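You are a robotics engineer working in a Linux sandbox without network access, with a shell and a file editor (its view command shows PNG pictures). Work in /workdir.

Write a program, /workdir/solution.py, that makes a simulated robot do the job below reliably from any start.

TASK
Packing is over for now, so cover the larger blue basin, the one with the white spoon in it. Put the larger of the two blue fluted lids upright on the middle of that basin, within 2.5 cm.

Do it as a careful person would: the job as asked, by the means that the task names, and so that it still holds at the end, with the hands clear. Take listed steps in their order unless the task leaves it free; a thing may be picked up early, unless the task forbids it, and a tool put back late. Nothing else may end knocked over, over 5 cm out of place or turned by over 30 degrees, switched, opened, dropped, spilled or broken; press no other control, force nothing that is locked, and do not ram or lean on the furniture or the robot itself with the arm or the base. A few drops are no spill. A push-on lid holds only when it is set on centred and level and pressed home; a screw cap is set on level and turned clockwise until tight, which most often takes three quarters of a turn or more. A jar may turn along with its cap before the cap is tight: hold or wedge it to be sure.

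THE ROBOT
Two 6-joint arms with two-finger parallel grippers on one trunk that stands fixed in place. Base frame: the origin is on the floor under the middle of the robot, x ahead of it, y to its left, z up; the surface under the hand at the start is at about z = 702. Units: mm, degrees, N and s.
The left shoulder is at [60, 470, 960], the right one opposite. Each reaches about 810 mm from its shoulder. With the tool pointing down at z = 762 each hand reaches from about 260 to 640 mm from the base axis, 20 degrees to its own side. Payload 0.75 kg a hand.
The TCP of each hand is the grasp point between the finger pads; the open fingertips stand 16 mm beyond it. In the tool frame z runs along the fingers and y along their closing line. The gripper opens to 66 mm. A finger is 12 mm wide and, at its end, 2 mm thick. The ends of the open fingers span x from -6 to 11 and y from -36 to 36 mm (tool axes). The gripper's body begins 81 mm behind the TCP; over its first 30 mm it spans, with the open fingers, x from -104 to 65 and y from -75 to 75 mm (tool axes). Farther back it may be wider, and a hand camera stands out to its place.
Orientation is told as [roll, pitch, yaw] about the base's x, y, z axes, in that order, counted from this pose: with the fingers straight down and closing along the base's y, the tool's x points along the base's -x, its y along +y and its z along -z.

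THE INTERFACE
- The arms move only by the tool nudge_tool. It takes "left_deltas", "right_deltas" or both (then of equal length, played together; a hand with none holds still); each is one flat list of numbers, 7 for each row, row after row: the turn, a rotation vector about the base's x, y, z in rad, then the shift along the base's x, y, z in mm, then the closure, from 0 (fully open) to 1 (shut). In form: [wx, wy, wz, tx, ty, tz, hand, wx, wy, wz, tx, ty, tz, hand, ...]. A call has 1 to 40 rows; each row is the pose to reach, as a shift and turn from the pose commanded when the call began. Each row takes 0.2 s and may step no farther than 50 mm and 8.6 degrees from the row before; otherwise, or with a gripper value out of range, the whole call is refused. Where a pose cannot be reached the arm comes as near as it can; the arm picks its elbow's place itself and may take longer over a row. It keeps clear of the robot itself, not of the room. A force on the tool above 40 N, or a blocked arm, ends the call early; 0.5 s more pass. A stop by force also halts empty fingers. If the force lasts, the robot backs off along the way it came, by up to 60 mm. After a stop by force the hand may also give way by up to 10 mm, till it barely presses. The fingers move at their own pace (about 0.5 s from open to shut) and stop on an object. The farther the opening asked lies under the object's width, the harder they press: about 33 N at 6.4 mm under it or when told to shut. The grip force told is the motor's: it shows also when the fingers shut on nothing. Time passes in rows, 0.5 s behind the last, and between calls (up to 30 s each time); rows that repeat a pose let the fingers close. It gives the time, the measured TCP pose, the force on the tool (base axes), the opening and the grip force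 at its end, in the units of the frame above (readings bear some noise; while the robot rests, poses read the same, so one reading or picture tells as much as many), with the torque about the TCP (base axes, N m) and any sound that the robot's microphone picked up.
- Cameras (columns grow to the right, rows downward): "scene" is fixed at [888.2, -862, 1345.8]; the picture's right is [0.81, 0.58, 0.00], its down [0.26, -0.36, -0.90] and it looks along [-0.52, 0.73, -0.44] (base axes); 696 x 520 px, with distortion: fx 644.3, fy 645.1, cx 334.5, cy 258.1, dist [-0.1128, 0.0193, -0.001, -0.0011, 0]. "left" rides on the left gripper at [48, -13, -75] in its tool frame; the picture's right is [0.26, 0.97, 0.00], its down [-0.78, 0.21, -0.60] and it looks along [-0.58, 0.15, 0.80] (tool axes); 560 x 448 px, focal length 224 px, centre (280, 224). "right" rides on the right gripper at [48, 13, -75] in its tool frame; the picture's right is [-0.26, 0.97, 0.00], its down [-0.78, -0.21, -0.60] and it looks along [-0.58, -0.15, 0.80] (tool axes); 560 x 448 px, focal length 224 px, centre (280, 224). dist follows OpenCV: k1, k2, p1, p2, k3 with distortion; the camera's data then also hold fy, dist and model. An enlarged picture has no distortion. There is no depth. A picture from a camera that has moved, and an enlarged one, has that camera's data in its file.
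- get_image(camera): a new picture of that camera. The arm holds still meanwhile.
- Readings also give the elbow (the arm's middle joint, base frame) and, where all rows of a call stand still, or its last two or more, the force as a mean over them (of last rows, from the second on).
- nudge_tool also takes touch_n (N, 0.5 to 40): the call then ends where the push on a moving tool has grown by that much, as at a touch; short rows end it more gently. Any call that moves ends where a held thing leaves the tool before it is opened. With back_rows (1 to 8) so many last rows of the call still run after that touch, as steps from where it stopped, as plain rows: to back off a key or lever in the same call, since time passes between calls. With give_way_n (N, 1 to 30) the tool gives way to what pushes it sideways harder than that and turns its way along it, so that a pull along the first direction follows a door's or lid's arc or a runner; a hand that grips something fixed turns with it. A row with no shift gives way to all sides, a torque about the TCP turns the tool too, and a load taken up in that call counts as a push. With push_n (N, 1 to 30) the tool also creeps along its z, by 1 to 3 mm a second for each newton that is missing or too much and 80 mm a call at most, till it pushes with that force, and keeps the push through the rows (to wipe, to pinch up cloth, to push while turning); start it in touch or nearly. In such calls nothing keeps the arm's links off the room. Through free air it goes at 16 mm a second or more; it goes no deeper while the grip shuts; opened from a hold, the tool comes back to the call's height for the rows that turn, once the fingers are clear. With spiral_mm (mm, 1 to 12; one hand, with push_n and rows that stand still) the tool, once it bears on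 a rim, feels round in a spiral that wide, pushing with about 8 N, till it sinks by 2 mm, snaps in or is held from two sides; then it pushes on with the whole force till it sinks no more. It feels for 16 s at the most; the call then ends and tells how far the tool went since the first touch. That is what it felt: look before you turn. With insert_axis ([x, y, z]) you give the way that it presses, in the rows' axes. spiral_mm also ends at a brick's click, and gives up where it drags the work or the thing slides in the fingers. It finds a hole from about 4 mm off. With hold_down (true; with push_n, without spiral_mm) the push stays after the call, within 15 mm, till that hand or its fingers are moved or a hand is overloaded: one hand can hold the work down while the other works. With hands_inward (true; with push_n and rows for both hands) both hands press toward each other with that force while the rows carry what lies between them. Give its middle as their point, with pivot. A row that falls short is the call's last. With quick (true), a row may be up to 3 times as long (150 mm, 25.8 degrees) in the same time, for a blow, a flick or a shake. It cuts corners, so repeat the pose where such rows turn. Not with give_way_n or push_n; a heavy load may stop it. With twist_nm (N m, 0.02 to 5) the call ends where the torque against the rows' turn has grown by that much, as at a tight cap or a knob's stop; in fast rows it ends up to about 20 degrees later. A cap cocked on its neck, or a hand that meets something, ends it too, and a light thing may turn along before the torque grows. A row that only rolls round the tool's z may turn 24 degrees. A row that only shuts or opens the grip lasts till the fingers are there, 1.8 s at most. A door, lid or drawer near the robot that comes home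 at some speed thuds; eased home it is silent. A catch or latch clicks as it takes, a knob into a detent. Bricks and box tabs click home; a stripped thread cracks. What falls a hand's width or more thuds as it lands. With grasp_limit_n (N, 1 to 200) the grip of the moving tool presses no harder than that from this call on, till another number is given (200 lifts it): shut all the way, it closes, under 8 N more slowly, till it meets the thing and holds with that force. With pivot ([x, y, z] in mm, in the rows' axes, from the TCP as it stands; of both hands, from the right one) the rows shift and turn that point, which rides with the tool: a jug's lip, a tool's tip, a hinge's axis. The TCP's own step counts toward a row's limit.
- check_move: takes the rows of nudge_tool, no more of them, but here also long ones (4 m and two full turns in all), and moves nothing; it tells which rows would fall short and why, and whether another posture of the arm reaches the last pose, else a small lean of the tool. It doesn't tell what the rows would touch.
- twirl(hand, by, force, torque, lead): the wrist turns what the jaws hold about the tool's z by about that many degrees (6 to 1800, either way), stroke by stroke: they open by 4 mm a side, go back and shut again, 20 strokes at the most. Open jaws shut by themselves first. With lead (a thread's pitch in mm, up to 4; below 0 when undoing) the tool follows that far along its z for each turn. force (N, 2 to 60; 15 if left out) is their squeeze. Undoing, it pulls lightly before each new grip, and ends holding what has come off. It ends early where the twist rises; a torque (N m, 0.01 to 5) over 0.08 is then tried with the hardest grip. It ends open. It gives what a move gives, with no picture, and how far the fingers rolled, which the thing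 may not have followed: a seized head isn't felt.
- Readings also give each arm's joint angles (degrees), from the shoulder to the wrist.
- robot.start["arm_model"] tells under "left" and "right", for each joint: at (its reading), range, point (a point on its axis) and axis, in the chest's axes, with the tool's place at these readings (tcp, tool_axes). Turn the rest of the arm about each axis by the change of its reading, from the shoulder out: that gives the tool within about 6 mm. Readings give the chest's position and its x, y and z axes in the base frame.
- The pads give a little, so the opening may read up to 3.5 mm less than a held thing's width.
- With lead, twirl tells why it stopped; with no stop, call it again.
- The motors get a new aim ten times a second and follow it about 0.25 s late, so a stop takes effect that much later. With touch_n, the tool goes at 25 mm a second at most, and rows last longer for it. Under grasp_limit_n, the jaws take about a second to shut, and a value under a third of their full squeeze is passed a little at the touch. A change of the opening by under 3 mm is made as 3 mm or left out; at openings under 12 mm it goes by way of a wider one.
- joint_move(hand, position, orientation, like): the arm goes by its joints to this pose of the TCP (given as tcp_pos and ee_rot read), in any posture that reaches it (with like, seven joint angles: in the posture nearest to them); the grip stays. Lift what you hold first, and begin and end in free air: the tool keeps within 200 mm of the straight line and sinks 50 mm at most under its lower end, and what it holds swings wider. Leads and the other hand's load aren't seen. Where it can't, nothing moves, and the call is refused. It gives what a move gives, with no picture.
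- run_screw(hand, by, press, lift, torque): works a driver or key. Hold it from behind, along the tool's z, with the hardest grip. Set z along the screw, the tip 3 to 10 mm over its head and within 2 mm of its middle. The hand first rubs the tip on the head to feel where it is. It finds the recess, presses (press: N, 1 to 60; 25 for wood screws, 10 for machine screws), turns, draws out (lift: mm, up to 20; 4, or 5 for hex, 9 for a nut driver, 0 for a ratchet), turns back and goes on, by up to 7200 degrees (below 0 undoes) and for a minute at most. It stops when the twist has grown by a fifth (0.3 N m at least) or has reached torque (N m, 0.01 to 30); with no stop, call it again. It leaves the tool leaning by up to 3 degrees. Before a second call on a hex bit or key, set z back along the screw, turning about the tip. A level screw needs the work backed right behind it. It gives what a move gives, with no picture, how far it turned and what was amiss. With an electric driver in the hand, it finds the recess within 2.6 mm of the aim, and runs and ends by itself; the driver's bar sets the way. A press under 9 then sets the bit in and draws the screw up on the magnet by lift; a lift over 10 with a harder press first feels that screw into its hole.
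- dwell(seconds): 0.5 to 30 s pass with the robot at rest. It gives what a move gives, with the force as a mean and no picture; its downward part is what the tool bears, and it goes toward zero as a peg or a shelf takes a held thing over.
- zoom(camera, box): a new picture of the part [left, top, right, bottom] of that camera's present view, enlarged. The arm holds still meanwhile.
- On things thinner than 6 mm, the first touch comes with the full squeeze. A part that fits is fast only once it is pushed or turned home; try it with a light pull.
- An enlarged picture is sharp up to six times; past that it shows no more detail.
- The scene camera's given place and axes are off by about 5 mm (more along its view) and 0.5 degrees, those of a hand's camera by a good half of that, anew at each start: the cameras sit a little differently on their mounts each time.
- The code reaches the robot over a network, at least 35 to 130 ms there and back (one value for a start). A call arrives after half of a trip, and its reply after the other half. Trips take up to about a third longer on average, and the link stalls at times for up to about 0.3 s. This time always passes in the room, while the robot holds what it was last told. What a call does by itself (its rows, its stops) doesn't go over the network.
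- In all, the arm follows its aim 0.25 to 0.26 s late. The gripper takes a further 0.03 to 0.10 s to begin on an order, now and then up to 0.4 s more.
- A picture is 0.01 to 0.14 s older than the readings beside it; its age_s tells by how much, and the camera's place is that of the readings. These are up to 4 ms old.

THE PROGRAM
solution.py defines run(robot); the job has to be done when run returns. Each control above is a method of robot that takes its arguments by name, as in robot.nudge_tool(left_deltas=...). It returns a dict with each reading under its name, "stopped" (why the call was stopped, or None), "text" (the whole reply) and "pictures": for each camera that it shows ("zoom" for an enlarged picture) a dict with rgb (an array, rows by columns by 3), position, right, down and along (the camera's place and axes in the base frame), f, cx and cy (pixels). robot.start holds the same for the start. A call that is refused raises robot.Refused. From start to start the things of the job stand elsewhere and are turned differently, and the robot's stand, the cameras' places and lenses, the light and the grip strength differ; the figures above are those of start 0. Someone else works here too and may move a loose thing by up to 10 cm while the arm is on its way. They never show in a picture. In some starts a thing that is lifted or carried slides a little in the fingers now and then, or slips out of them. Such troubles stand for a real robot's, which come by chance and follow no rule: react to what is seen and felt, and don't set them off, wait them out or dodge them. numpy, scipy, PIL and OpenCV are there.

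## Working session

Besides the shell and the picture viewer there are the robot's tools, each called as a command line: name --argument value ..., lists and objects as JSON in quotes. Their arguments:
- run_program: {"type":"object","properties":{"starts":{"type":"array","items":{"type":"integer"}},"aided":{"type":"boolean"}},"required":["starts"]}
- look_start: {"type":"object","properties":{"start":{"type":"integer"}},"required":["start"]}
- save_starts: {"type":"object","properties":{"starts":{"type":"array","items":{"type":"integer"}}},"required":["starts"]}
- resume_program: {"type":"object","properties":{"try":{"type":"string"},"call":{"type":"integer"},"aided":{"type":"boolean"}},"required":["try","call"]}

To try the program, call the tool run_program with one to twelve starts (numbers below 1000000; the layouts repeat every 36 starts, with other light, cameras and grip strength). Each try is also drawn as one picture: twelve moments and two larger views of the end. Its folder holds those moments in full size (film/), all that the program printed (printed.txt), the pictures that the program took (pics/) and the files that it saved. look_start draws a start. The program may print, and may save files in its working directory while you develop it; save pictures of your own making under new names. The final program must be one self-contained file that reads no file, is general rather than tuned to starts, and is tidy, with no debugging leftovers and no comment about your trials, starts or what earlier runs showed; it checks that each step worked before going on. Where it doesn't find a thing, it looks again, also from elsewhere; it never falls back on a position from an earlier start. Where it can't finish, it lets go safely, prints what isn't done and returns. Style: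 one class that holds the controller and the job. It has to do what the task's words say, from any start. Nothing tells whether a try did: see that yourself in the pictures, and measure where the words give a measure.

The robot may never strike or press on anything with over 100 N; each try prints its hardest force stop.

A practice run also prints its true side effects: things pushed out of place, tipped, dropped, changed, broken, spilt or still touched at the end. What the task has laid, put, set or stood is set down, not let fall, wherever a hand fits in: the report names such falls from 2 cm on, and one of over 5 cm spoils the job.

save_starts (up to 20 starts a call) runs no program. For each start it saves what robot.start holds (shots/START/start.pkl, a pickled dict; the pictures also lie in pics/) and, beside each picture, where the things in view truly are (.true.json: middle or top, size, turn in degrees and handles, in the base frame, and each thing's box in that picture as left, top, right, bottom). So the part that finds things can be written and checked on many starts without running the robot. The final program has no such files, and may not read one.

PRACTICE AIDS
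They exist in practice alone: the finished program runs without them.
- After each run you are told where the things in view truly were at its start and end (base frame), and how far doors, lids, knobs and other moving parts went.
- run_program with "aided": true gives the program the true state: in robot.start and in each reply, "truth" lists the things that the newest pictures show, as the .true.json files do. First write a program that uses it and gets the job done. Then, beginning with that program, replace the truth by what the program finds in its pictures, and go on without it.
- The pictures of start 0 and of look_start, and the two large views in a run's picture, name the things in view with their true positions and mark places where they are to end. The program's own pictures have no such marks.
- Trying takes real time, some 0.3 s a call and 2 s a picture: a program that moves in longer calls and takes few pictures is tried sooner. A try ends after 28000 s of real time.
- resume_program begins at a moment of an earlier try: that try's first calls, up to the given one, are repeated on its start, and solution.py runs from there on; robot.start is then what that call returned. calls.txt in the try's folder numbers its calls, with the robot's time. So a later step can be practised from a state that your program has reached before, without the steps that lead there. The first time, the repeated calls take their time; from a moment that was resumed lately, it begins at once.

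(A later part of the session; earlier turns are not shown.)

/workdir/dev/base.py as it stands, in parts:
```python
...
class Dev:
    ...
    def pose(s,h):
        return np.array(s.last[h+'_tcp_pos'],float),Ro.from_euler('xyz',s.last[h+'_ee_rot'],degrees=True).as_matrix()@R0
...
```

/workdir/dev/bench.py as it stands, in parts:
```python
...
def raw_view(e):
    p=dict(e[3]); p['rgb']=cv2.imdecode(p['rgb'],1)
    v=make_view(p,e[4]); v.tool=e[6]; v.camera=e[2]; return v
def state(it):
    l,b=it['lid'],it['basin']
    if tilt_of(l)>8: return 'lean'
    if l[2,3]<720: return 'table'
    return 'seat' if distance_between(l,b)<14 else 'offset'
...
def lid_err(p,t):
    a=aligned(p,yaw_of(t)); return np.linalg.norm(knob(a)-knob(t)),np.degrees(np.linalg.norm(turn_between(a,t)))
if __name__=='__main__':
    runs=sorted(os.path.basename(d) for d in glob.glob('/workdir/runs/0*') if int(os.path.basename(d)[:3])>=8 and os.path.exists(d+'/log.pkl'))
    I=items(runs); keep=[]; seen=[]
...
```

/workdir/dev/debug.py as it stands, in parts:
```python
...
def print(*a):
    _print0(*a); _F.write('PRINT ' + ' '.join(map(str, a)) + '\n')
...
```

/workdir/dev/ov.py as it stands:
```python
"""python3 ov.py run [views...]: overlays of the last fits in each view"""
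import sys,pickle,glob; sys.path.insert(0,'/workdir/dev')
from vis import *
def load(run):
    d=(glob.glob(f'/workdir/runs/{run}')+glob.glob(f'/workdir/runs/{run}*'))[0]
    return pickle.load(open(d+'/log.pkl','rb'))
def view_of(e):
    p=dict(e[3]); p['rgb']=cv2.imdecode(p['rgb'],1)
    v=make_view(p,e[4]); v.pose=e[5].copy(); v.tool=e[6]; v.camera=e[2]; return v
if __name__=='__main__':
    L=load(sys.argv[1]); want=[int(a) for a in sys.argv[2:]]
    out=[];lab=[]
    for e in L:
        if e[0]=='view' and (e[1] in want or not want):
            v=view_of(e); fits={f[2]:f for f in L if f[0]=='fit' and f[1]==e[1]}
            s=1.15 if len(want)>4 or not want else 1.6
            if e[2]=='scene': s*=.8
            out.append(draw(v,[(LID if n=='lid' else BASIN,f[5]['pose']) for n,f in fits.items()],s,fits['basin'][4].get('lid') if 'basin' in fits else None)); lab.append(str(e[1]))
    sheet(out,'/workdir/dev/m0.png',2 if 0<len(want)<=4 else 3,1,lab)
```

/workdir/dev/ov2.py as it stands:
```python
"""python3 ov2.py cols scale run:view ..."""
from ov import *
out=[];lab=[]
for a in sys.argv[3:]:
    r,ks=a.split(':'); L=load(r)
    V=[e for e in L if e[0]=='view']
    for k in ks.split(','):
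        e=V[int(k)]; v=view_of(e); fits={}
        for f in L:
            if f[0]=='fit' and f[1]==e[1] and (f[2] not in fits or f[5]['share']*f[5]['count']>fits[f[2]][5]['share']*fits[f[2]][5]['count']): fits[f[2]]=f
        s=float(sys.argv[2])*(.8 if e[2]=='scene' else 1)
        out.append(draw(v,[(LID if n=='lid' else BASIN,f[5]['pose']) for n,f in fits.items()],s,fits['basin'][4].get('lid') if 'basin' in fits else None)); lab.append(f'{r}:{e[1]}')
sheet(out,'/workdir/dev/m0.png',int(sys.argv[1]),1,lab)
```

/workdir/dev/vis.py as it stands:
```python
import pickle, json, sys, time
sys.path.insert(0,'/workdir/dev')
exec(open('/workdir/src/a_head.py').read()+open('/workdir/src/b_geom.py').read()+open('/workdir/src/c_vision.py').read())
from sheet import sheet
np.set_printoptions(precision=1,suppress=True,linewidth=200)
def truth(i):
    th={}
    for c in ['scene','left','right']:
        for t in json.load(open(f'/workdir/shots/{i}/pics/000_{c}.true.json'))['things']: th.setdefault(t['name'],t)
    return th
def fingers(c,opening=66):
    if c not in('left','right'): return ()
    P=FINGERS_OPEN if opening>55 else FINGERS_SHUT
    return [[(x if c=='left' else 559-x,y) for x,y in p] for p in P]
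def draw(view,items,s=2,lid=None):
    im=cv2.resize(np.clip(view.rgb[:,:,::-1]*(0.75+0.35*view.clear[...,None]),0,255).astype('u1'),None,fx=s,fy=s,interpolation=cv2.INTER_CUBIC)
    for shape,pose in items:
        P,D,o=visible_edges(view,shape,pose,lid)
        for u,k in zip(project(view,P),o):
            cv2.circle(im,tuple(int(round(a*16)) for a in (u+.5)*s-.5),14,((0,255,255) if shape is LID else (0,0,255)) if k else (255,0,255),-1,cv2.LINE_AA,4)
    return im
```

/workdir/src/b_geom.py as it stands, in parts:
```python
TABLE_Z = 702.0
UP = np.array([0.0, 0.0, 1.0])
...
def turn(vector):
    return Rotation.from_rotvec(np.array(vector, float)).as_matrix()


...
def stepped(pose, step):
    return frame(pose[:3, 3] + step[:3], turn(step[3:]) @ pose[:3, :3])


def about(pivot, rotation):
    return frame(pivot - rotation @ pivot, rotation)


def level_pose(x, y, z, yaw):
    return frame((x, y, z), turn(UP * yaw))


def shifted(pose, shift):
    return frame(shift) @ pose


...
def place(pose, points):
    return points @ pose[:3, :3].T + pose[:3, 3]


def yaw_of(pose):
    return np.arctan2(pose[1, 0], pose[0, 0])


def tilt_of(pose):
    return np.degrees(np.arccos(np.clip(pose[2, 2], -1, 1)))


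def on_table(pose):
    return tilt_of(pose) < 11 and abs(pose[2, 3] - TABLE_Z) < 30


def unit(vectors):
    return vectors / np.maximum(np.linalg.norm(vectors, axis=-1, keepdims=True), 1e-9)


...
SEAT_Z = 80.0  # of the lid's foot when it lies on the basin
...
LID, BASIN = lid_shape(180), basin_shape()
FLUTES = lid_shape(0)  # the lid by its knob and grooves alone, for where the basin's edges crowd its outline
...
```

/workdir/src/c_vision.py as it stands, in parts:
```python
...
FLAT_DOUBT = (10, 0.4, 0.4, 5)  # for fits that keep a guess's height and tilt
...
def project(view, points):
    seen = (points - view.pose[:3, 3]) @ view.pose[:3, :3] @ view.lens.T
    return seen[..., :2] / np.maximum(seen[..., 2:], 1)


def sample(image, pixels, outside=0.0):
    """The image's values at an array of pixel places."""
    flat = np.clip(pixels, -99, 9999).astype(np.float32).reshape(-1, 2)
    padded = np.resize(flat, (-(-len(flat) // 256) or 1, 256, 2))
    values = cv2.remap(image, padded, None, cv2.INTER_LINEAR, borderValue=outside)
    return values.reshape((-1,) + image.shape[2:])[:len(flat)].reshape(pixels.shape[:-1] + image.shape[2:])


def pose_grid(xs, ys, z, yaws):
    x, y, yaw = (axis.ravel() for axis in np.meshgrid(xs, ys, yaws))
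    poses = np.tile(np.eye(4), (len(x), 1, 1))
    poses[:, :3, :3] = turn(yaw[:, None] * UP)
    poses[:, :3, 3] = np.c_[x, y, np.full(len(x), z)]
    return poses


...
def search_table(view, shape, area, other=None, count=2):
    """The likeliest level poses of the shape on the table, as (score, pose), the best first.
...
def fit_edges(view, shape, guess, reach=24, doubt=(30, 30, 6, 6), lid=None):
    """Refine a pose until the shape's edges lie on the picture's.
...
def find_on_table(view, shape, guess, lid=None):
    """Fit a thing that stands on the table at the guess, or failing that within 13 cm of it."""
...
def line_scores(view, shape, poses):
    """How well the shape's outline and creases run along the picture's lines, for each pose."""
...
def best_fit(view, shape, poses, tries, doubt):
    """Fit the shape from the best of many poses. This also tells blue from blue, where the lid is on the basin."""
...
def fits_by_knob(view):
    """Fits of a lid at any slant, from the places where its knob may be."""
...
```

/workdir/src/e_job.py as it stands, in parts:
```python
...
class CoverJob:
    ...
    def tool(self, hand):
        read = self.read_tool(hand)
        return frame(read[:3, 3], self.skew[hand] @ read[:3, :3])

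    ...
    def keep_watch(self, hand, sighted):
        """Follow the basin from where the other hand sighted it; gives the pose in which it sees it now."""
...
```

```bash
cd /workdir/dev && sed -i 's/\[:3\])>=8 and/[:3])>=9 and/' bench.py && python3 bench.py && cat > b1.py <<'P'
"""candidate features vs truth"""
from bench import *
I=pickle.load(open('bench.pkl','rb'))
rng=np.random.default_rng(0)
for it in I:
    if it['kind']!='lid': continue
    v=raw_view(it['e']); t=it['lid']; s=state(it)
    g=level_pose(*t[:2,3]+rng.normal(0,8,2),TABLE_Z,yaw_of(t)); x,y=g[:2,3]
    fits=[fit_edges(v,LID,g)]+[fit_edges(v,LID,p,r) for _,p in search_table(v,LID,(x-130,x+130,y-130,y+130)) for r in (8,20)]
    fits=[f for f in fits if f.share>.4 and f.count>=45 and f.spread<4 and on_table(f.pose)]
    if s=='table' or fits:
        f=max(fits,key=agreement) if fits else None
        print(it['run'][4:],it['k'],s,f and f'sh {f.share:.2f} in {f.inner:.2f} n {f.count} ls {line_scores(v,LID,f.pose[None])[0]:.2f} fl {line_scores(v,FLUTES,f.pose[None])[0]:.2f} err %.0f %.0f'%lid_err(f.pose,t))
P
python3 b1.py
```

```text
279 193 Counter({('lid', 'seat', False): 48, ('basin', 'seat', False): 33, ('lid', 'offset', False): 30, ('lid', 'table', False): 24, ('basin', 'table', False): 18, ('basin', 'offset', False): 17, ('lid', 'lean', False): 16, ('basin', 'lean', False): 7})
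start11 7 table sh 0.99 in 0.81 n 168 ls 0.66 fl 0.53 err 17 2
start11 8 table sh 0.99 in 0.84 n 155 ls 0.64 fl 0.56 err 16 2
start11 33 seat sh 0.43 in 0.19 n 74 ls 0.13 fl -0.06 err 121 90
start11 35 seat sh 0.47 in 0.24 n 85 ls 0.15 fl -0.06 err 132 89
start11 48 seat sh 0.54 in 0.20 n 97 ls 0.16 fl -0.06 err 129 90
start11 57 offset sh 0.48 in 0.23 n 80 ls 0.17 fl 0.04 err 128 90
start11 71 seat sh 0.47 in 0.31 n 78 ls 0.09 fl -0.13 err 97 89
start11 73 seat sh 0.46 in 0.32 n 83 ls 0.15 fl -0.08 err 110 89
start11 85 seat sh 0.49 in 0.27 n 86 ls 0.14 fl -0.04 err 116 90
start11 86 seat sh 0.49 in 0.30 n 88 ls 0.18 fl -0.04 err 129 90
start14 7 table sh 0.99 in 0.83 n 178 ls 0.62 fl 0.51 err 28 5
start14 8 table sh 0.99 in 0.88 n 153 ls 0.59 fl 0.51 err 24 5
start14 18 offset sh 0.44 in 0.37 n 69 ls 0.19 fl 0.10 err 84 6
start14 20 offset sh 0.56 in 0.36 n 101 ls 0.15 fl -0.05 err 139 87
start14 32 seat sh 0.50 in 0.30 n 77 ls 0.14 fl -0.02 err 78 3
start14 33 seat sh 0.53 in 0.31 n 81 ls 0.18 fl 0.04 err 84 3
start14 44 offset sh 0.47 in 0.33 n 79 ls 0.22 fl 0.14 err 80 7
start14 46 offset sh 0.49 in 0.27 n 86 ls 0.19 fl 0.09 err 104 1
start14 59 seat sh 0.47 in 0.33 n 84 ls 0.19 fl 0.00 err 122 90
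start14 60 seat sh 0.52 in 0.28 n 94 ls 0.20 fl 0.02 err 131 89
start14 71 lean sh 0.70 in 0.36 n 76 ls 0.31 fl 0.31 err 55 29
start14 73 lean sh 0.61 in 0.24 n 103 ls 0.27 fl 0.08 err 70 32
start14 79 lean sh 0.86 in 0.43 n 69 ls 0.38 fl 0.33 err 50 36
start14 82 table sh 0.99 in 0.80 n 132 ls 0.53 fl 0.52 err 29 5
start14 86 table sh 1.00 in 0.88 n 154 ls 0.57 fl 0.52 err 24 5
start14 101 table sh 0.99 in 0.83 n 179 ls 0.61 fl 0.52 err 28 5
start14 105 table sh 0.99 in 0.85 n 153 ls 0.54 fl 0.52 err 25 5
start14 120 table sh 1.00 in 0.81 n 164 ls 0.57 fl 0.53 err 27 5
start14 124 table sh 1.00 in 0.84 n 154 ls 0.55 fl 0.51 err 24 5
start14 135 seat sh 0.47 in 0.33 n 82 ls 0.21 fl 0.00 err 121 89
start18 7 table sh 0.99 in 0.91 n 152 ls 0.59 fl 0.53 err 20 2
start18 8 table sh 1.00 in 0.89 n 156 ls 0.60 fl 0.52 err 19 2
start18 18 offset sh 0.52 in 0.31 n 87 ls 0.21 fl 0.12 err 67 2
start18 33 seat sh 0.47 in 0.25 n 80 ls 0.20 fl 0.02 err 121 89
start18 34 seat sh 0.52 in 0.29 n 93 ls 0.23 fl 0.08 err 64 3
start18 44 seat sh 0.45 in 0.24 n 81 ls 0.16 fl -0.06 err 120 87
start18 45 seat sh 0.50 in 0.26 n 90 ls 0.16 fl -0.05 err 130 86
start18 70 seat sh 0.52 in 0.23 n 88 ls 0.16 fl -0.03 err 121 85
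start20 7 table sh 0.98 in 0.82 n 177 ls 0.61 fl 0.45 err 12 4
start20 8 table sh 0.99 in 0.84 n 157 ls 0.62 fl 0.52 err 11 3
start20 17 table sh 0.77 in 0.79 n 132 ls 0.61 fl 0.49 err 12 4
start20 21 table sh 0.99 in 0.87 n 153 ls 0.61 fl 0.51 err 11 3
start20 28 table sh 0.99 in 0.78 n 167 ls 0.61 fl 0.48 err 11 4
start20 32 table sh 0.97 in 0.83 n 152 ls 0.59 fl 0.49 err 10 3
start20 42 seat sh 0.49 in 0.30 n 84 ls 0.16 fl 0.08 err 72 4
start20 43 seat sh 0.46 in 0.33 n 82 ls 0.18 fl -0.04 err 140 87
start20 55 offset sh 0.43 in 0.33 n 77 ls 0.13 fl -0.10 err 121 87
start20 67 seat sh 0.41 in 0.28 n 55 ls 0.16 fl -0.02 err 134 85
start20 68 seat sh 0.51 in 0.34 n 87 ls 0.18 fl 0.11 err 70 6
start20 78 offset sh 0.42 in 0.32 n 71 ls 0.15 fl 0.08 err 87 7
start20 80 offset sh 0.50 in 0.34 n 84 ls 0.14 fl 0.11 err 99 4
start20 92 seat sh 0.46 in 0.26 n 81 ls 0.18 fl -0.03 err 133 85
start20 93 seat sh 0.52 in 0.40 n 93 ls 0.17 fl -0.06 err 145 86
start20 103 offset sh 0.49 in 0.36 n 84 ls 0.17 fl 0.12 err 85 4
start20 105 offset sh 0.52 in 0.38 n 86 ls 0.19 fl 0.16 err 84 5
start31 7 table sh 1.00 in 0.86 n 165 ls 0.61 fl 0.54 err 21 3
start31 8 table sh 0.99 in 0.90 n 156 ls 0.60 fl 0.54 err 20 3
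start31 12 table sh 0.95 in 0.83 n 146 ls 0.56 fl 0.48 err 22 3
start31 16 table sh 0.98 in 0.85 n 145 ls 0.58 fl 0.55 err 19 3
start31 27 seat sh 0.51 in 0.35 n 89 ls 0.18 fl -0.00 err 129 86
start31 31 seat sh 0.62 in 0.33 n 74 ls 0.13 fl -0.09 err 128 4
start31 33 seat sh 0.54 in 0.35 n 75 ls 0.09 fl -0.09 err 117 82
start31 34 seat sh 0.48 in 0.42 n 86 ls 0.19 fl -0.02 err 140 86
start31 47 offset sh 0.53 in 0.36 n 83 ls 0.14 fl -0.05 err 126 11
start31 51 offset sh 0.40 in 0.36 n 56 ls 0.10 fl 0.08 err 68 10
start31 63 seat sh 0.46 in 0.38 n 76 ls 0.15 fl -0.06 err 88 6
start31 67 seat sh 0.53 in 0.39 n 88 ls 0.19 fl -0.02 err 75 3
start31 69 seat sh 0.54 in 0.40 n 85 ls 0.10 fl -0.14 err 118 10
start31 73 seat sh 0.46 in 0.40 n 73 ls 0.13 fl -0.10 err 119 87
start31 75 seat sh 0.46 in 0.39 n 81 ls 0.15 fl -0.08 err 120 88
start31 79 seat sh 0.51 in 0.42 n 66 ls 0.22 fl -0.00 err 162 88
start31 83 seat sh 0.48 in 0.37 n 86 ls 0.09 fl -0.11 err 121 88
start31 99 seat sh 0.46 in 0.36 n 82 ls 0.20 fl -0.00 err 129 89
start31 103 seat sh 0.54 in 0.35 n 80 ls 0.16 fl 0.01 err 62 2
start31 115 seat sh 0.50 in 0.42 n 87 ls 0.17 fl 0.00 err 126 90
start31 117 seat sh 0.45 in 0.33 n 73 ls 0.11 fl -0.10 err 111 88
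start31 118 seat sh 0.53 in 0.42 n 95 ls 0.16 fl -0.04 err 138 90
start31 131 offset sh 0.42 in 0.44 n 66 ls 0.14 fl -0.07 err 127 10
start31 140 offset sh 0.50 in 0.37 n 81 ls 0.22 fl 0.18 err 61 5
start31 142 offset sh 0.46 in 0.40 n 79 ls 0.14 fl 0.09 err 118 10
start31 152 offset sh 0.44 in 0.32 n 53 ls 0.05 fl 0.00 err 115 5
start31 163 offset sh 0.43 in 0.40 n 77 ls 0.16 fl 0.01 err 141 88
start31 168 offset sh 0.52 in 0.40 n 71 ls 0.11 fl -0.05 err 120 89
start31 169 offset sh 0.48 in 0.52 n 81 ls 0.16 fl 0.16 err 85 1
start31 184 seat sh 0.67 in 0.41 n 116 ls 0.22 fl -0.14 err 111 88
start31 186 seat sh 0.63 in 0.36 n 113 ls 0.15 fl -0.12 err 136 8
start31 194 seat sh 0.46 in 0.33 n 81 ls 0.17 fl -0.04 err 130 88
start31 197 seat sh 0.50 in 0.29 n 85 ls 0.09 fl -0.12 err 108 90
start31 198 seat sh 0.49 in 0.48 n 88 ls 0.15 fl -0.06 err 137 88
start31 200 seat sh 0.57 in 0.33 n 99 ls 0.10 fl -0.14 err 123 10
start7 7 table sh 0.99 in 0.79 n 170 ls 0.59 fl 0.45 err 8 2
start7 8 table sh 1.00 in 0.72 n 150 ls 0.55 fl 0.43 err 9 2
start7 24 lean sh 0.55 in 0.24 n 65 ls 0.18 fl 0.07 err 158 91
```

```bash
cd /workdir/dev && cat > b2.py <<'P'
"""off-table candidates"""
from bench import *
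I=pickle.load(open('bench.pkl','rb'))
rng=np.random.default_rng(0)
def gr(v,p):
    return line_scores(v,FLUTES,p[None])[0]/max(sample(v.clear,project(v,place(p,FLUTES.points))).mean(),.6)
def near(v,g):
    st=np.arange(-36,37,3)
    P=np.vstack([g@pose_grid(st,st,z,np.radians(np.arange(-6,7,3))) for z in (-24,-12,0,12,24)])
    return best_fit(v,LID,P,4,(30,30,6,6))
def flat(v,b):
    P=b@pose_grid(np.arange(-60,61,3),np.arange(-96,97,3),SEAT_Z,np.radians(np.arange(-24,25,4)))
    return best_fit(v,FLUTES,P,6,FLAT_DOUBT)
def lev(v,b): return about(v.tool[:3,3],turn(np.cross(b[:3,2],UP)))
for it in I:
    s=state(it)
    if it['kind']!='lid' or s not in sys.argv[1:]: continue
    v=raw_view(it['e']); t=it['lid']; B=it['basin']
    g=stepped(t,np.r_[rng.normal(0,5,3),rng.normal(0,.03,3)])
    b=find_on_table(v,BASIN,B)
    def show(f): return '-' if f is None else f'{f.share:.2f}/{f.inner:.2f}/g{gr(v,f.pose):.2f} e%.0f,%.0f'%lid_err(f.pose,t)
    t0=time.time(); n=near(v,g); t1=time.time(); f=flat(v,B if b is None else b); t2=time.time(); K=list(fits_by_knob(v)); t3=time.time()
    k=max(K,key=lambda f:gr(v,f.pose)) if K else None
    o=f"{it['run'][9:]}:{it['k']} {s[0]} N {show(n)} F {show(f)} K {show(k)}"
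    if b is not None:
        l=max([n,f],key=lambda f:gr(v,f.pose)).pose
        b2=find_on_table(v,BASIN,b,l)
        o+=f' B {((lev(v,b)@b)[:3,3]-B[:3,3]).round()}'+('-' if b2 is None else f'{((lev(v,b2)@b2)[:3,3]-B[:3,3]).round()}')
    print(re.sub(r' +',' ',o).replace('. ',' ').replace('.]',']').replace('0.','.'))
print(t1-t0,t2-t1,t3-t2)
P
python3 b2.py lean offset
```

```text
11:18 l N .94/.49/g.31 e14,3 F .00/.38/g.13 e105,48 K .94/.48/g.31 e14,3
11:20 l N .96/.66/g.55 e16,3 F .00/.42/g.15 e109,46 K .96/.68/g.55 e16,3
11:57 o N .81/.78/g.58 e10,3 F .00/.78/g.57 e12,6 K .89/.76/g.57 e11,3 B [19 1 9][21 2 9]
11:59 o N .83/.74/g.57 e13,3 F .00/.68/g.54 e15,5 K .82/.62/g.56 e12,4 B [-26 42 9][-10 0 4]
11:95 l N .91/.53/g.25 e11,3 F .00/.36/g.14 e97,49 K -
11:99 l N .94/.54/g.32 e13,2 F .00/.33/g.13 e94,47 K .94/.55/g.32 e14,2
11:100 l N .89/.74/g.55 e25,10 F .00/.57/g.48 e137,48 K - B [-52 -6 -2][-51 -6 -2]
11:102 l N .80/.64/g.37 e13,3 F .00/.30/g.09 e89,53 K .80/.65/g.37 e13,3
11:103 l N .94/.69/g.54 e24,9 F .00/.58/g.53 e150,44 K - B [-45 -7 -17]-
11:105 l N .88/.47/g.35 e13,2 F .00/.33/g.11 e86,52 K .89/.47/g.35 e13,2
14:18 o N .75/.81/g.53 e23,2 F .00/.80/g.52 e23,5 K .78/.80/g.53 e23,2 B [-7 -5 1][-7 -6 1]
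14:20 o N .81/.79/g.51 e28,2 F .00/.74/g.51 e27,6 K .82/.78/g.51 e28,2 B [0 1 4][-3 -1 4]
14:44 o N .88/.79/g.51 e23,1 F .00/.73/g.50 e24,5 K .88/.79/g.51 e23,1 B [-6 -5 2][-6 -5 2]
14:46 o N .82/.79/g.54 e27,1 F .00/.71/g.53 e27,5 K .82/.79/g.54 e27,1 B [-3 -3 4][-3 -3 4]
14:69 l N .75/.57/g.53 e28,5 F .00/.45/g.21 e284,40 K .75/.60/g.53 e28,5
14:71 l N .74/.79/g.56 e27,6 F .00/.56/g.41 e182,35 K .74/.80/g.56 e27,6 B [31 14 5][31 15 4]
14:73 l N .69/.67/g.52 e27,5 F .00/.42/g.18 e255,83 K .78/.64/g.50 e31,5 B [40 4 18][-2 -7 3]
14:79 l N .74/.84/g.57 e27,6 F .00/.50/g.46 e179,42 K .73/.84/g.57 e26,6 B [ 31 -12 18][31 16 4]
18:18 o N .93/.90/g.50 e17,2 F .00/.89/g.50 e16,2 K .93/.90/g.50 e17,2 B [-5 9 10][-5 9 10]
18:20 o N .93/.91/g.51 e19,2 F .00/.91/g.52 e18,2 K .93/.91/g.51 e19,2 B [-4 9 10][-4 9 10]
18:56 o N .79/.73/g.53 e16,2 F .00/.87/g.52 e17,3 K .81/.87/g.52 e18,2 B [-3 7 10][-3 8 10]
18:58 o N .73/.80/g.51 e20,1 F .00/.89/g.52 e19,2 K .79/.89/g.52 e20,2 B [-2 9 11][-3 9 11]
20:53 o N .67/.73/g.58 e19,2 F .00/.86/g.55 e9,3 K .70/.72/g.58 e19,2 B [1 1 1][1 2 1]
20:55 o N .71/.45/g.40 e16,4 F .00/.83/g.54 e11,3 K .68/.84/g.54 e11,3 B [1 1 2][2 1 2]
20:78 o N .91/.82/g.53 e8,3 F .00/.78/g.53 e9,1 K .90/.83/g.53 e8,3
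20:80 o N .87/.82/g.51 e11,3 F .00/.82/g.51 e11,3 K .88/.81/g.51 e11,4 B [2 2 3][-0 1 3]
20:103 o N .95/.81/g.52 e8,3 F .00/.79/g.52 e10,6 K .95/.82/g.52 e8,3 B [24 15 9][-4 -1 0]
20:105 o N .95/.83/g.52 e11,3 F .00/.82/g.52 e12,3 K .95/.83/g.52 e11,3 B [-5 -1 2][-6 -2 2]
31:47 o N .95/.84/g.55 e15,3 F .00/.70/g.50 e15,11 K .95/.84/g.55 e15,3 B [-39 -14 10][-2 4 5]
31:49 o N .95/.75/g.51 e14,3 F .00/.71/g.52 e14,3 K .94/.74/g.51 e14,3 B [2 1 4][ 2 -1 3]
31:51 o N .92/.84/g.57 e18,3 F .00/.82/g.56 e20,7 K .92/.84/g.57 e18,3 B [34 11 16][-4 4 6]
31:131 o N .94/.83/g.55 e15,3 F .00/.82/g.55 e16,6 K .95/.82/g.55 e15,3 B [22 8 12][-4 4 5]
31:133 o N .98/.84/g.57 e18,3 F .00/.86/g.56 e20,6 K .98/.84/g.57 e18,3 B [35 10 12][-4 4 6]
31:138 o N .99/.90/g.55 e15,3 F .00/.81/g.56 e15,4 K .99/.90/g.55 e15,3 B [19 13 7][-2 -2 6]
31:140 o N .98/.87/g.55 e18,3 F .00/.86/g.54 e19,7 K .98/.87/g.55 e18,3 B [39 5 9][-2 4 5]
31:142 o N .99/.86/g.56 e15,3 F .00/.74/g.55 e15,4 K .99/.86/g.56 e15,3 B [ 3 39 7][-1 4 6]
31:152 o N .97/.44/g.25 e22,7 F .00/.80/g.28 e13,3 K -
31:154 o N .97/.83/g.56 e17,3 F .00/.80/g.55 e17,7 K .97/.83/g.56 e17,3 B [35 -4 8][-0 2 6]
31:161 o N .96/.83/g.56 e15,3 F .00/.84/g.56 e15,3 K .96/.83/g.56 e15,3 B [-2 3 6][-1 3 6]
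31:163 o N .96/.84/g.56 e18,3 F .00/.80/g.56 e18,3 K .97/.84/g.56 e18,3 B [-6 4 4][-5 3 4]
31:168 o N .95/.79/g.55 e15,3 F .00/.72/g.54 e15,5 K .95/.79/g.55 e15,3 B [-15 -2 5][-7 2 4]
31:169 o N .93/.79/g.57 e18,3 F .00/.69/g.52 e25,7 K .93/.78/g.57 e18,3 B [25 33 20][35 33 20]
7:18 l N .82/.47/g.46 e8,2 F .00/.28/g.17 e256,47 K .81/.49/g.46 e9,2 B [-2 -6 -3][-2 -5 -3]
7:22 l N .81/.48/g.47 e8,2 F .00/.37/g.12 e142,37 K .77/.49/g.45 e9,3 B [-2 -5 -2][-2 -5 -2]
7:24 l N .91/.69/g.57 e8,3 F .00/.46/g.50 e143,39 K - B [ 1 -2 -0][ 0 -1 -1]
7:26 l N .81/.50/g.48 e8,2 F .00/.28/g.20 e248,38 K .83/.53/g.48 e8,2 B [-1 -5 -1][-1 -5 -1]
0.8580970764160156 1.5320770740509033 2.990651845932007
```

```bash
cd /workdir/dev && python3 b2.py seat | cut -c1-120
```

```text
11:33 s N .69/.66/g.53 e22,3 F .00/.81/g.59 e10,3 K .75/.84/g.58 e10,6 B [-4 -1 3][-3 -2 3]
11:35 s N .79/.76/g.56 e13,6 F .00/.79/g.58 e13,3 K .79/.78/g.57 e13,7 B [-4 0 4][-3 -0 4]
11:47 s N .78/.43/g.49 e9,2 F .00/.78/g.57 e11,3 K .64/.65/g.46 e22,9 B [-5 -0 3][-5 -0 3]
11:48 s N .80/.56/g.44 e11,2 F .00/.82/g.57 e13,3 K .80/.53/g.45 e11,2 B [-5 1 4][-6 1 4]
11:71 s N .72/.70/g.53 e11,3 F .00/.84/g.57 e10,3 K .69/.83/g.56 e10,4 B [-4 -1 3][-4 -1 3]
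11:73 s N .77/.76/g.60 e15,2 F .00/.81/g.58 e13,3 K .66/.71/g.61 e31,3 B [-4 1 4][-4 1 4]
11:85 s N .99/.70/g.53 e15,3 F .00/.83/g.56 e12,3 K .97/.72/g.56 e11,2 B [-4 -1 3][-4 -1 3]
11:86 s N 1.00/.75/g.54 e18,3 F .00/.85/g.56 e15,3 K 1.00/.75/g.54 e18,3 B [-4 -1 4][-6 1 4]
14:32 s N .77/.57/g.50 e21,7 F .00/.81/g.52 e22,5 K .77/.57/g.51 e28,8 B [-4 -4 2][-5 -4 2]
14:33 s N .81/.48/g.29 e31,4 F .00/.82/g.52 e27,5 K .87/.71/g.51 e26,7 B [-4 -4 4][-5 -4 4]
14:59 s N .77/.38/g.30 e16,5 F .00/.69/g.50 e21,5 K .76/.61/g.46 e21,12 B [-5 -4 2][-4 -3 2]
14:60 s N .71/.71/g.46 e27,11 F .00/.80/g.51 e26,5 K .71/.71/g.46 e27,11 B [-3 -3 4][-4 -3 4]
14:135 s N .97/.71/g.48 e24,5 F .00/.87/g.49 e23,5 K .89/.88/g.49 e23,6 B [-5 -4 2][-5 -4 2]
18:33 s N .72/.38/g.29 e17,2 F .00/.73/g.51 e18,2 K .72/.52/g.48 e19,8 B [ 0 11 10][ 0 11 10]
18:34 s N .71/.82/g.49 e30,3 F .00/.84/g.52 e19,2 K .76/.71/g.49 e25,4 B [-1 11 10][-0 11 11]
18:44 s N .52/.63/g.50 e16,3 F .00/.80/g.53 e16,2 K .68/.44/g.32 e15,5 B [-1 11 9][-1 11 9]
18:45 s N .62/.42/g.48 e18,2 F .00/.82/g.53 e18,2 K .80/.41/g.27 e20,6 B [ 0 13 10][-0 12 10]
18:70 s N .62/.55/g.48 e17,4 F .00/.87/g.53 e17,2 K .71/.74/g.55 e14,1 B [-0 10 10][-0 10 10]
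20:42 s N .84/.67/g.46 e9,4 F .00/.73/g.50 e7,3 K .83/.67/g.46 e8,4 B [-0 2 1][0 2 1]
20:43 s N .70/.70/g.48 e10,3 F .00/.78/g.51 e11,3 K .78/.78/g.50 e13,5 B [-0 0 1][1 2 2]
20:67 s N .67/.50/g.45 e10,5 F .00/.78/g.55 e8,3 K .75/.64/g.51 e11,4 B [1 1 1][1 2 1]
20:68 s N .78/.82/g.50 e13,3 F .00/.79/g.53 e11,3 K .78/.82/g.50 e13,4 B [0 1 2][0 2 2]
20:92 s N .72/.47/g.54 e12,3 F .00/.80/g.55 e9,3 K .73/.46/g.54 e13,3 B [2 1 1][1 2 1]
20:93 s N .84/.34/g.17 e20,9 F .00/.80/g.53 e12,3 K .65/.73/g.53 e11,8 B [3 2 2][2 3 2]
20:116 s N .64/.46/g.42 e14,4 F .00/.81/g.55 e9,3 K .80/.39/g.21 e8,6 B [1 2 1][1 2 1]
31:27 s N .62/.80/g.56 e15,1 F .00/.81/g.56 e15,3 K .65/.71/g.55 e16,8 B [-3 4 5][-3 4 5]
31:31 s N .68/.62/g.41 e14,3 F .00/.68/g.42 e15,4 K .88/.42/g.29 e10,8 B [2 3 4][2 3 4]
31:33 s N .59/.80/g.62 e14,4 F .00/.78/g.62 e14,3 K .73/.75/g.61 e14,4 B [1 2 4][1 2 4]
31:34 s N .63/.79/g.57 e19,3 F .00/.82/g.57 e18,3 K .67/.73/g.60 e32,4 B [-2 4 6][-3 4 6]
31:63 s N .76/.46/g.50 e14,5 F .00/.81/g.57 e14,3 K .84/.83/g.58 e16,1 B [-4 4 5][-4 3 5]
31:67 s N .80/.46/g.48 e11,4 F .00/.87/g.57 e12,3 K .88/.46/g.56 e12,2 B [-6 4 3][-6 4 3]
31:69 s N .93/.81/g.58 e16,1 F .00/.83/g.57 e15,3 K .92/.86/g.58 e16,1 B [-6 4 5][-6 4 5]
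31:73 s N .79/.42/g.39 e11,7 F .00/.81/g.56 e13,3 K .82/.43/g.52 e12,3 B [-2 4 5][-2 4 5]
31:75 s N .85/.49/g.54 e14,2 F .00/.85/g.58 e14,3 K .83/.49/g.53 e14,2 B [-2 2 5][-2 2 5]
31:79 s N .61/.70/g.48 e11,5 F .00/.73/g.49 e9,3 K .69/.59/g.43 e9,3 B [2 2 4][2 2 4]
31:81 s N .91/.49/g.28 e10,5 F .00/.67/g.47 e12,4 K .88/.56/g.31 e11,7 B [1 0 5][-1 -2 5]
31:83 s N .72/.53/g.46 e19,6 F .00/.85/g.58 e17,3 K .77/.46/g.29 e22,6 B [-5 6 6][-5 5 6]
31:99 s N .84/.61/g.46 e12,5 F .00/.75/g.55 e15,3 K .84/.63/g.46 e12,5 B [-4 3 5][-3 3 5]
31:103 s N .70/.75/g.52 e15,2 F .00/.74/g.54 e15,3 K .83/.68/g.50 e15,3 B [-3 4 5][-3 4 5]
31:115 s N .73/.53/g.45 e11,3 F .00/.84/g.57 e15,3 K .80/.80/g.58 e16,1 B [-2 3 6][-2 3 5]
31:117 s N .88/.65/g.51 e13,3 F .00/.71/g.51 e12,3 K .88/.71/g.51 e13,3 B [2 6 4][2 6 4]
31:118 s N .86/.82/g.60 e20,2 F .00/.84/g.58 e18,3 K .85/.82/g.60 e20,2 B [-1 3 6][-2 3 6]
31:184 s N .67/.66/g.55 e16,2 F .00/.77/g.57 e15,3 K .79/.60/g.46 e20,10 B [-4 6 3][-4 5 3]
31:186 s N .82/.75/g.50 e18,6 F .00/.82/g.56 e16,3 K .83/.75/g.50 e18,6 B [0 1 8][-0 2 8]
31:194 s N .71/.42/g.38 e14,8 F .00/.74/g.58 e15,3 K .71/.58/g.53 e21,7 B [-4 7 3][-4 6 3]
31:197 s N .91/.52/g.40 e15,3 F .00/.69/g.54 e11,2 K .91/.52/g.40 e15,3 B [4 9 2][4 9 3]
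31:198 s N .74/.72/g.51 e21,8 F .00/.83/g.58 e17,3 K .75/.72/g.51 e21,8 B [-1 4 6][-1 3 6]
31:200 s N .68/.40/g.23 e20,4 F .00/.79/g.56 e14,3 K .69/.58/g.49 e16,8 B [-3 3 5][-3 3 5]
0.5668821334838867 0.998701810836792 1.8971521854400635
```

```bash
cd /workdir && grep -n -B12 -A3 "lost from sight" runs/009_start14/trace.txt | grep -v glide | cut -c1-140 | head -40; grep -A3 "look v85 \|look v104 \|look v123 " runs/009_start14/trace.txt | cut -c1-140; cd dev; python3 - <<'P'
from ov import *
import re
for r in ['009_start7','009_start11','009_start14','009_start18','009_start20','009_start31','008_start0','008_start3','008_start21','008_start33']:
    L=load(r); txt=open(f'/workdir/runs/{r}/trace.txt').read()
    o=[]
    for k in re.findall(r'> keep_watch.*\nlook v(\d+)',txt):
        F=[f for f in L if f[0]=='fit' and f[1]==int(k)]
        o.append(f"{k}:{F[0][5]['share']:.2f}/{F[0][5]['count']}/{len(F)}")
    print(r,' '.join(o))
P
```

```text
949-  fit v94 basin [420.   27.3 738.6] yaw -8.0 tilt [-3.6 -7.3] d 52.3 sh 0.53 n 85 sp 1.5 in 0.43
950-< keep_watch [414.4  40.1 717.7] yaw -8.9 tilt [-2.4 -1.2] op 25.1 65.9
953-> check_hold ['left']
954-look v95 left t 439.7
955-  fit v95 lid [291.6  65.5 825.1] yaw 77.4 tilt [-0.   0.2] d 1.5 sh 0.84 n 32 sp 0.3 in 0.48
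956-  fit v95 lid [291.7  65.6 825.1] yaw 77.5 tilt [-0.1  0.4] d 1.0 sh 0.82 n 32 sp 0.4 in 0.48
957-  fit v95 lid [291.1  65.5 825.1] yaw 77.2 tilt [ 0.5 -1.4] d 7.5 sh 0.95 n 35 sp 0.5 in 0.32
958-< check_hold None op 25.1 65.9
959-> keep_watch ['left', '']
960-look v96 right t 439.7
961:PRINT Starting afresh, since the basin was lost from sight.
963-> check_hold ['left']
964-look v97 left t 443.3
--
1092-< keep_watch [404.7  55.3 719.2] yaw 7.7 tilt [-3.2 -7. ] op 25.1 65.9
1095-> check_hold ['left']
1096-look v114 left t 536.8
1097-  fit v114 lid [381.4 111.7 827.9] yaw 12.3 tilt [1.4 0.5] d 2.1 sh 0.88 n 38 sp 0.4 in 0.34
1098-  fit v114 lid [381.3 112.5 826.9] yaw 12.2 tilt [-0.   0.1] d 0.4 sh 0.84 n 37 sp 0.4 in 0.38
1099-  fit v114 lid [379.1 107.2 821.9] yaw 12.2 tilt [0.1 0.2] d 3.4 sh 0.71 n 32 sp 0.9 in 0.52
1100-< check_hold None op 25.1 65.9
1101-> keep_watch ['left', '']
1102-look v115 right t 536.8
1103-  fit v115 basin [400.6  59.5 674.8] yaw -2.2 tilt [-11.2  -1.2] d 44.7 sh 0.62 n 77 sp 2.3 in 0.62
1104:PRINT Starting afresh, since the basin was lost from sight.
1106-> check_hold ['left']
1107-look v116 left t 540.3
look v85 right t 396.9
> pick ['left', '']
    glide left to [347.2 303.4 982.8] way [-33.6 217.3  43.3] err [-1.2  2.2 -7.9] [ 1.   0.2 -0.1] F [11.1, -5.7, -0.7] op 65.9 
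> see_lid ['left', '']
--
look v104 right t 496.7
> pick ['left', '']
    glide left to [348.4 338.7 982.3] way [-32.2 252.2  43.5] err [-0.8  3.5 -8.5] [0.9 0.3 0.3] F [13.5, -5.9, 0.6] op 65.9 
> see_lid ['left', '']
--
look v123 right t 589.7
  fit v123 basin [406.8   4.5 710.8] yaw 5.8 tilt [-12.7   1.5] d 39.2 sh 0.53 n 98 sp 1.8 in 0.34
> pick ['left', '']
    glide left to [349.8 337.1 982.4] way [-32.2 251.3  42.4] err [-0.4  1.8 -9.3] [0.8 0.3 0.1] F [13.7, -6.3, 0.9] op 65.9 
009_start7 
009_start11 29:0.97/115/1 31:0.97/134/1 43:0.99/95/1 45:1.00/121/1 67:0.99/83/1 69:0.99/108/1 81:0.99/94/1 83:0.99/120/1
009_start14 28:0.81/81/1 30:0.94/120/1 54:0.47/54/7 56:0.53/74/7 94:0.37/15/7 96:0.29/36/6 113:0.69/71/7 115:0.25/28/6
009_start18 28:0.78/70/1 30:0.99/116/1 66:0.62/65/7 68:0.65/80/7
009_start20 63:0.92/106/1 65:0.94/130/1 88:0.93/110/1 90:0.98/135/1
009_start31 59:0.96/107/1 61:0.95/131/1 95:0.97/111/1 97:0.98/135/1 111:0.98/111/1 113:1.00/139/1
008_start0 62:0.96/115/1 64:0.96/132/1
008_start3 
008_start21 38:0.96/116/1 40:0.96/133/1
008_start33 39:0.82/107/1 41:0.86/120/1 59:0.79/96/1 61:0.80/110/1
```

```bash
cd /workdir/dev && python3 ov2.py 3 1.0 009_start14:21,54,85,94,96 009_start18:66
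```

```text
(no output)
```

View /workdir/dev/m0.png

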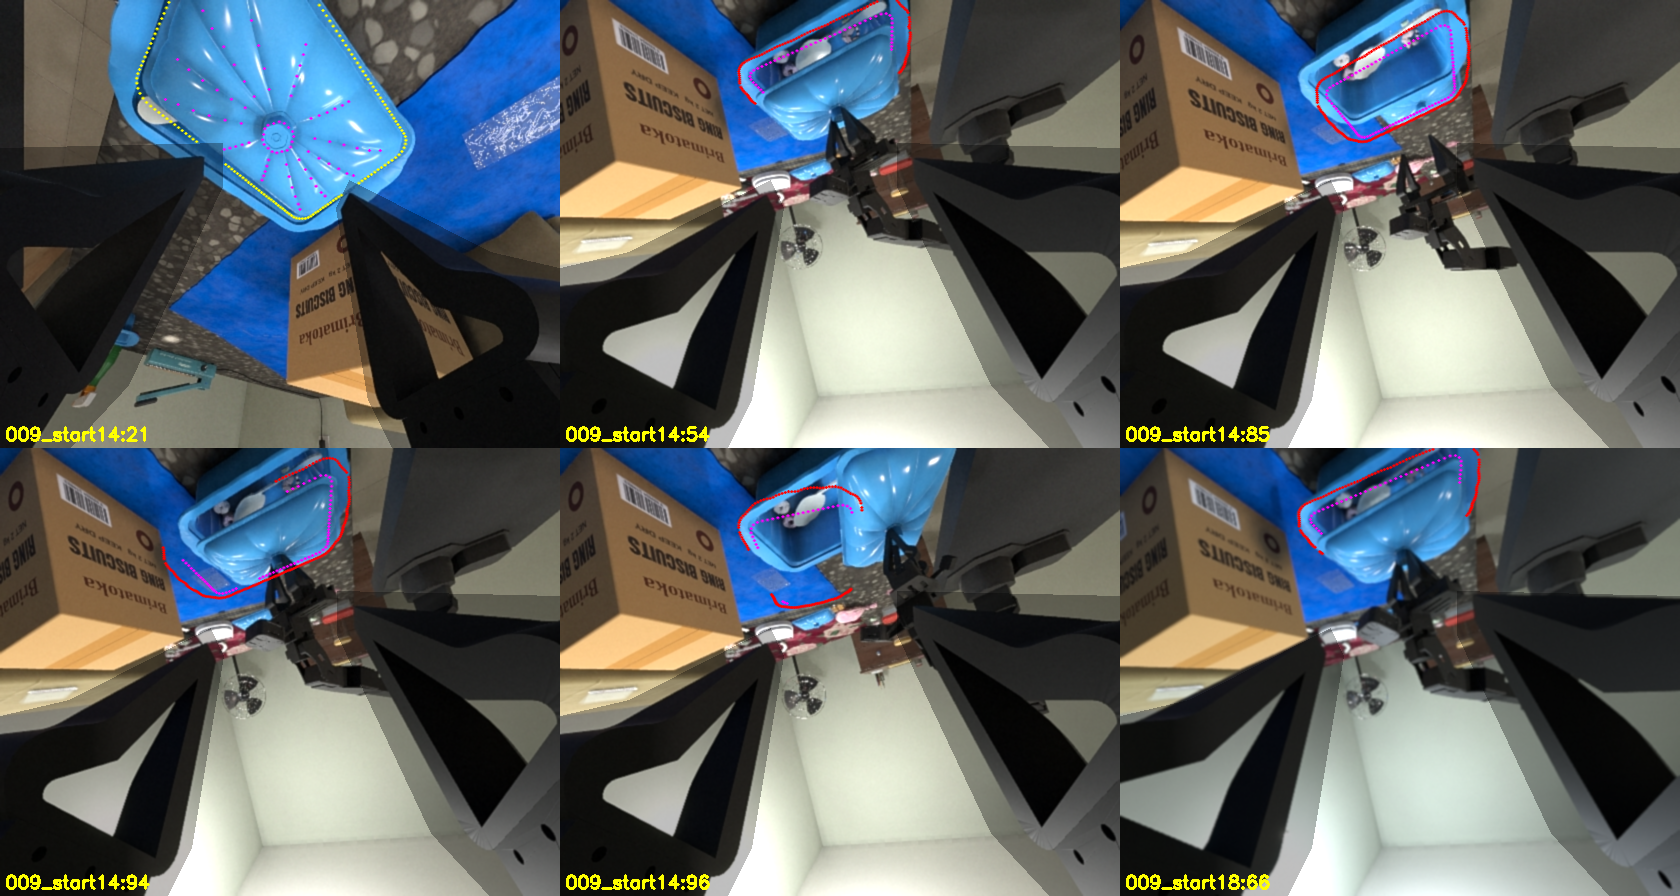

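```bash
cd /workdir/dev && cat > b3.py <<'P'
"""watcher's first sighting"""
from bench import *
def resight(view, shape, guess, lid=None):
    steps=np.radians(np.arange(-7.2,7.3,.6))
    vec=np.array(list(product(steps,steps,np.radians(np.arange(-6,7,3)))))@view.pose[:3,:3].T
    eye=view.pose[:3,3]
    T=np.tile(np.eye(4),(len(vec),1,1)); T[:,:3,:3]=turn(vec); T[:,:3,3]=eye-T[:,:3,:3]@eye
    poses=np.vstack([T@shifted(guess,d*unit(guess[:3,3]-eye)) for d in (-20,0,20)])
    return best_fit(view,shape,poses,4,(20,20,4,4))
for r in ['009_start7','009_start11','009_start14','009_start18','009_start20','009_start31','008_start0','008_start3','008_start7','008_start11','008_start21','008_start33']:
    L=load(r); V=[e for e in L if e[0]=='view']; txt=open(f'/workdir/runs/{r}/trace.txt').read(); o=[]
    for k in re.findall(r'look v(\d+) .*\n(?:  fit.*\n)*> pick',txt)[:5]:
        F=[f for f in L if f[0]=='fit' and f[1]==int(k)]
        if F[0][4].get('lid') is None: continue
        v=raw_view(V[int(k)]); g=F[0][3]; lid=F[0][4]['lid']
        f=resight(v,BASIN,g); f2=fit_edges(v,BASIN,f.pose,4,(10,10,3,3),f.pose@np.linalg.inv(g)@lid)
        old=max(F,key=lambda f:(f[5]['count']+1)*(.5+f[5]['inner']))[5]
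        o.append(f"{k}: old {old['share']:.2f} new {f.share:.2f}>{f2.share:.2f}/{f2.count} ls {line_scores(v,BASIN,f2.pose[None])[0]:.2f} d{np.linalg.norm(f2.pose[:3,3]-g[:3,3]):.0f} t{tilt_of(f2.pose):.0f}")
    print(r,' | '.join(o).replace('0.','.'))
P
python3 b3.py; cat > b4.py <<'P'
"""close-in stats"""
from bench import *
for r in sys.argv[1:]:
    L=load(r); V=[e for e in L if e[0]=='view']; txt=open(f'/workdir/runs/{r}/trace.txt').read()
    for blk in re.findall(r"> close_in \['\w+', 'lid'.*?\n(.*?)(?:< close_in|PRINT)",txt,re.S)[:7]:
        o=[]
        for k in re.findall(r'look v(\d+)',blk):
            F=[f for f in L if f[0]=='fit' and f[1]==int(k)]; f=max(F,key=lambda f:(f[5]['count']+1)*(.5+f[5]['inner'])); v=view_of(V[int(k)]); p=f[5]['pose']
            vis=sample(v.clear,project(v,place(p,FLUTES.points))).mean()
            o.append(f"{k}{'F' if f[4].get('flutes') else 'L'} {f[5]['share']:.2f}/{f[5]['inner']:.2f}/g{line_scores(v,FLUTES,p[None])[0]/vis:.2f}({vis:.1f})")
        print(r[4:],'  '.join(o).replace('0.','.'))
P
python3 b4.py 009_start11 009_start14 009_start18 009_start31 008_start0 008_start3 008_start33
```

```text
009_start7 23: old .78 new .76>.88/137 ls .74 d15 t2 | 27: old .78 new .76>.89/137 ls .73 d15 t2 | 31: old .77 new .76>.89/136 ls .73 d15 t2 | 35: old .80 new .75>.92/130 ls .70 d14 t2 | 39: old .78 new .76>.91/134 ls .72 d15 t2
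009_start11 19: old 1.00 new .75>.99/133 ls .49 d18 t6 | 34: old 1.00 new .99>.99/183 ls .72 d29 t6 | 58: old .82 new .90>.99/132 ls .62 d39 t6 | 72: old .99 new .88>.99/145 ls .66 d30 t6
009_start14 19: old .95 new .77>.95/132 ls .61 d40 t6 | 45: old .54 new .75>.99/124 ls .59 d40 t6 | 70: old .47 new .71>.91/134 ls .70 d39 t7 | 74: old .64 new .83>.96/127 ls .71 d38 t7 | 78: old .42 new .74>.92/133 ls .71 d38 t6
009_start18 19: old .98 new .77>.98/122 ls .49 d42 t5 | 57: old .56 new .71>.99/112 ls .53 d41 t5
009_start20 20: old .71 new .99>.98/197 ls .74 d49 t4 | 31: old .82 new .97>.96/193 ls .75 d56 t4 | 54: old .97 new .94>.96/161 ls .69 d19 t2 | 79: old 1.00 new .83>.99/141 ls .53 d26 t3 | 104: old .99 new .82>.99/138 ls .53 d29 t2
009_start31 15: old .99 new .99>.99/199 ls .70 d63 t5 | 30: old .86 new .86>.86/173 ls .67 d17 t5 | 50: old .82 new .79>.99/141 ls .63 d25 t5 | 66: old .95 new .95>.95/190 ls .70 d18 t5 | 72: old .94 new .94>.94/188 ls .70 d16 t5
008_start0 29: old .97 new .97>.97/194 ls .74 d26 t3 | 53: old .98 new .98>.98/196 ls .76 d26 t3
008_start3 21: old .99 new .99>.99/199 ls .72 d26 t2 | 33: old 1.00 new 1.00>1.00/169 ls .70 d18 t1 | 39: old 1.00 new 1.00>1.00/200 ls .69 d17 t1
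008_start7 10: old .84 new .79>.79/158 ls .73 d15 t1
008_start11 10: old .97 new .97>.97/195 ls .74 d27 t6
008_start21 10: old .97 new .98>.98/197 ls .71 d13 t2 | 29: old .98 new .99>.99/198 ls .75 d14 t2 | 44: old .98 new .95>.95/191 ls .70 d17 t2 | 55: old .97 new .94>.93/166 ls .68 d16 t2 | 60: old .98 new .94>.94/189 ls .69 d17 t2
008_start33 10: old .94 new .93>.93/186 ls .74 d3 t3 | 21: old .94 new .89>.89/177 ls .77 d8 t4 | 30: old .92 new .90>.89/178 ls .77 d9 t4 | 50: old .81 new .55>.54/81 ls .63 d10 t8
start11 9L .98/.76/g.56(1.0)  10L .97/.69/g.54(.9)  11L 1.00/.61/g.48(.8)
start11 21F .00/.66/g.52(1.0)  22F .00/.55/g.47(.9)  23F .00/.62/g.44(.8)
start11 36F .00/.69/g.60(1.0)  37F .00/.61/g.59(.9)  38F .00/.53/g.54(.8)
start11 49F .00/.72/g.58(1.0)  50F .00/.66/g.59(.9)  51F .00/.58/g.55(.8)
start11 60F .00/.47/g.46(1.0)  61F .00/.51/g.42(.9)  62F .00/.56/g.50(.8)
start11 74F .00/.75/g.58(1.0)  75F .00/.65/g.60(.9)  76F .00/.67/g.55(.8)
start11 87F .00/.71/g.56(1.0)  88F .00/.66/g.54(.9)  89F .00/.62/g.48(.8)
start14 9L .99/.75/g.51(1.0)  10L 1.00/.60/g.50(.9)  11L 1.00/.41/g.44(.8)
start14 21F .00/.57/g.51(1.0)  22F .00/.56/g.47(.9)  23F .00/.58/g.40(.8)
start14 34F .00/.65/g.52(1.0)  35F .00/.62/g.52(.9)  36F .00/.57/g.48(.8)
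start14 47F .00/.62/g.51(1.0)  48F .00/.65/g.49(.9)  49F .00/.61/g.46(.8)
start14 61F .00/.66/g.51(1.0)  62F .00/.55/g.51(.9)  63F .00/.61/g.49(.8)
start14 80F .00/.27/g.01(1.0)
start14 87L .97/.78/g.53(1.0)  88L 1.00/.64/g.49(.9)  89L .96/.41/g.45(.8)
start18 9L .98/.80/g.51(1.0)  10L .99/.66/g.49(.9)  11L 1.00/.47/g.44(.8)
start18 21F .00/.67/g.50(1.0)  22F .00/.58/g.52(.9)  23F .00/.37/g.49(.8)
start18 35F .00/.60/g.51(1.0)  36F .00/.53/g.49(.9)  37F .00/.45/g.47(.8)
start18 46F .00/.62/g.56(1.0)  47F .00/.51/g.50(.9)  48F .00/.44/g.44(.8)
start18 59F .00/.60/g.53(1.0)  60F .00/.52/g.53(.9)  61F .00/.55/g.50(.8)
start31 9L .98/.77/g.53(1.0)  10L .14/.31/g.01(.8)
start31 17L .91/.77/g.56(1.0)  18L 1.00/.70/g.51(.9)  19L 1.00/.61/g.41(.8)
start31 38F .00/.77/g.59(1.0)  39F .00/.66/g.59(.9)  40F .00/.53/g.53(.8)
start31 52F .00/.57/g.43(1.0)  53F .00/.53/g.36(.9)  54F .00/.71/g.45(.8)
start31 88F .00/.72/g.58(1.0)  89F .00/.63/g.57(.9)  90F .00/.69/g.53(.8)
start31 104F .00/.69/g.56(1.0)  105F .00/.66/g.51(.9)  106F .00/.54/g.50(.8)
start31 122F .00/.80/g.56(1.0)  123F .00/.64/g.57(.9)  124F .00/.63/g.54(.8)
start0 9L .96/.68/g.53(1.0)  10L .97/.68/g.52(.9)  11L .88/.60/g.47(.8)
start0 17L .96/.67/g.53(1.0)  18L .96/.72/g.51(.9)  19L .94/.40/g.45(.8)
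start0 31L .95/.75/g.59(1.0)  32L 1.00/.65/g.56(.9)  33L 1.00/.49/g.45(.8)
start0 44L .79/.61/g.54(1.0)  45L .95/.65/g.51(.9)  46L 1.00/.52/g.38(.8)
start0 55L .96/.71/g.57(1.0)  56L .98/.72/g.53(.9)  57L .98/.58/g.45(.8)
start3 9L .94/.73/g.53(.9)  10L .96/.53/g.52(.9)  11L 1.00/.55/g.44(.8)
start3 23L .92/.75/g.59(1.0)  24L .95/.73/g.56(.9)  25L .91/.48/g.42(.8)
start3 35L .78/.56/g.45(1.0)  36L .78/.36/g.25(.9)
start33 12L .94/.66/g.48(1.0)  13L .97/.55/g.42(.9)  14L 1.00/.43/g.36(.8)
start33 23L .99/.75/g.49(1.0)  24L .98/.55/g.50(.9)  25L 1.00/.52/g.42(.8)
start33 32L .98/.78/g.49(1.0)  33L .95/.64/g.49(.9)  34L 1.00/.40/g.41(.8)
start33 52L .77/.70/g.51(1.0)  53L .81/.52/g.47(.9)  54L .92/.54/g.46(.8)
```

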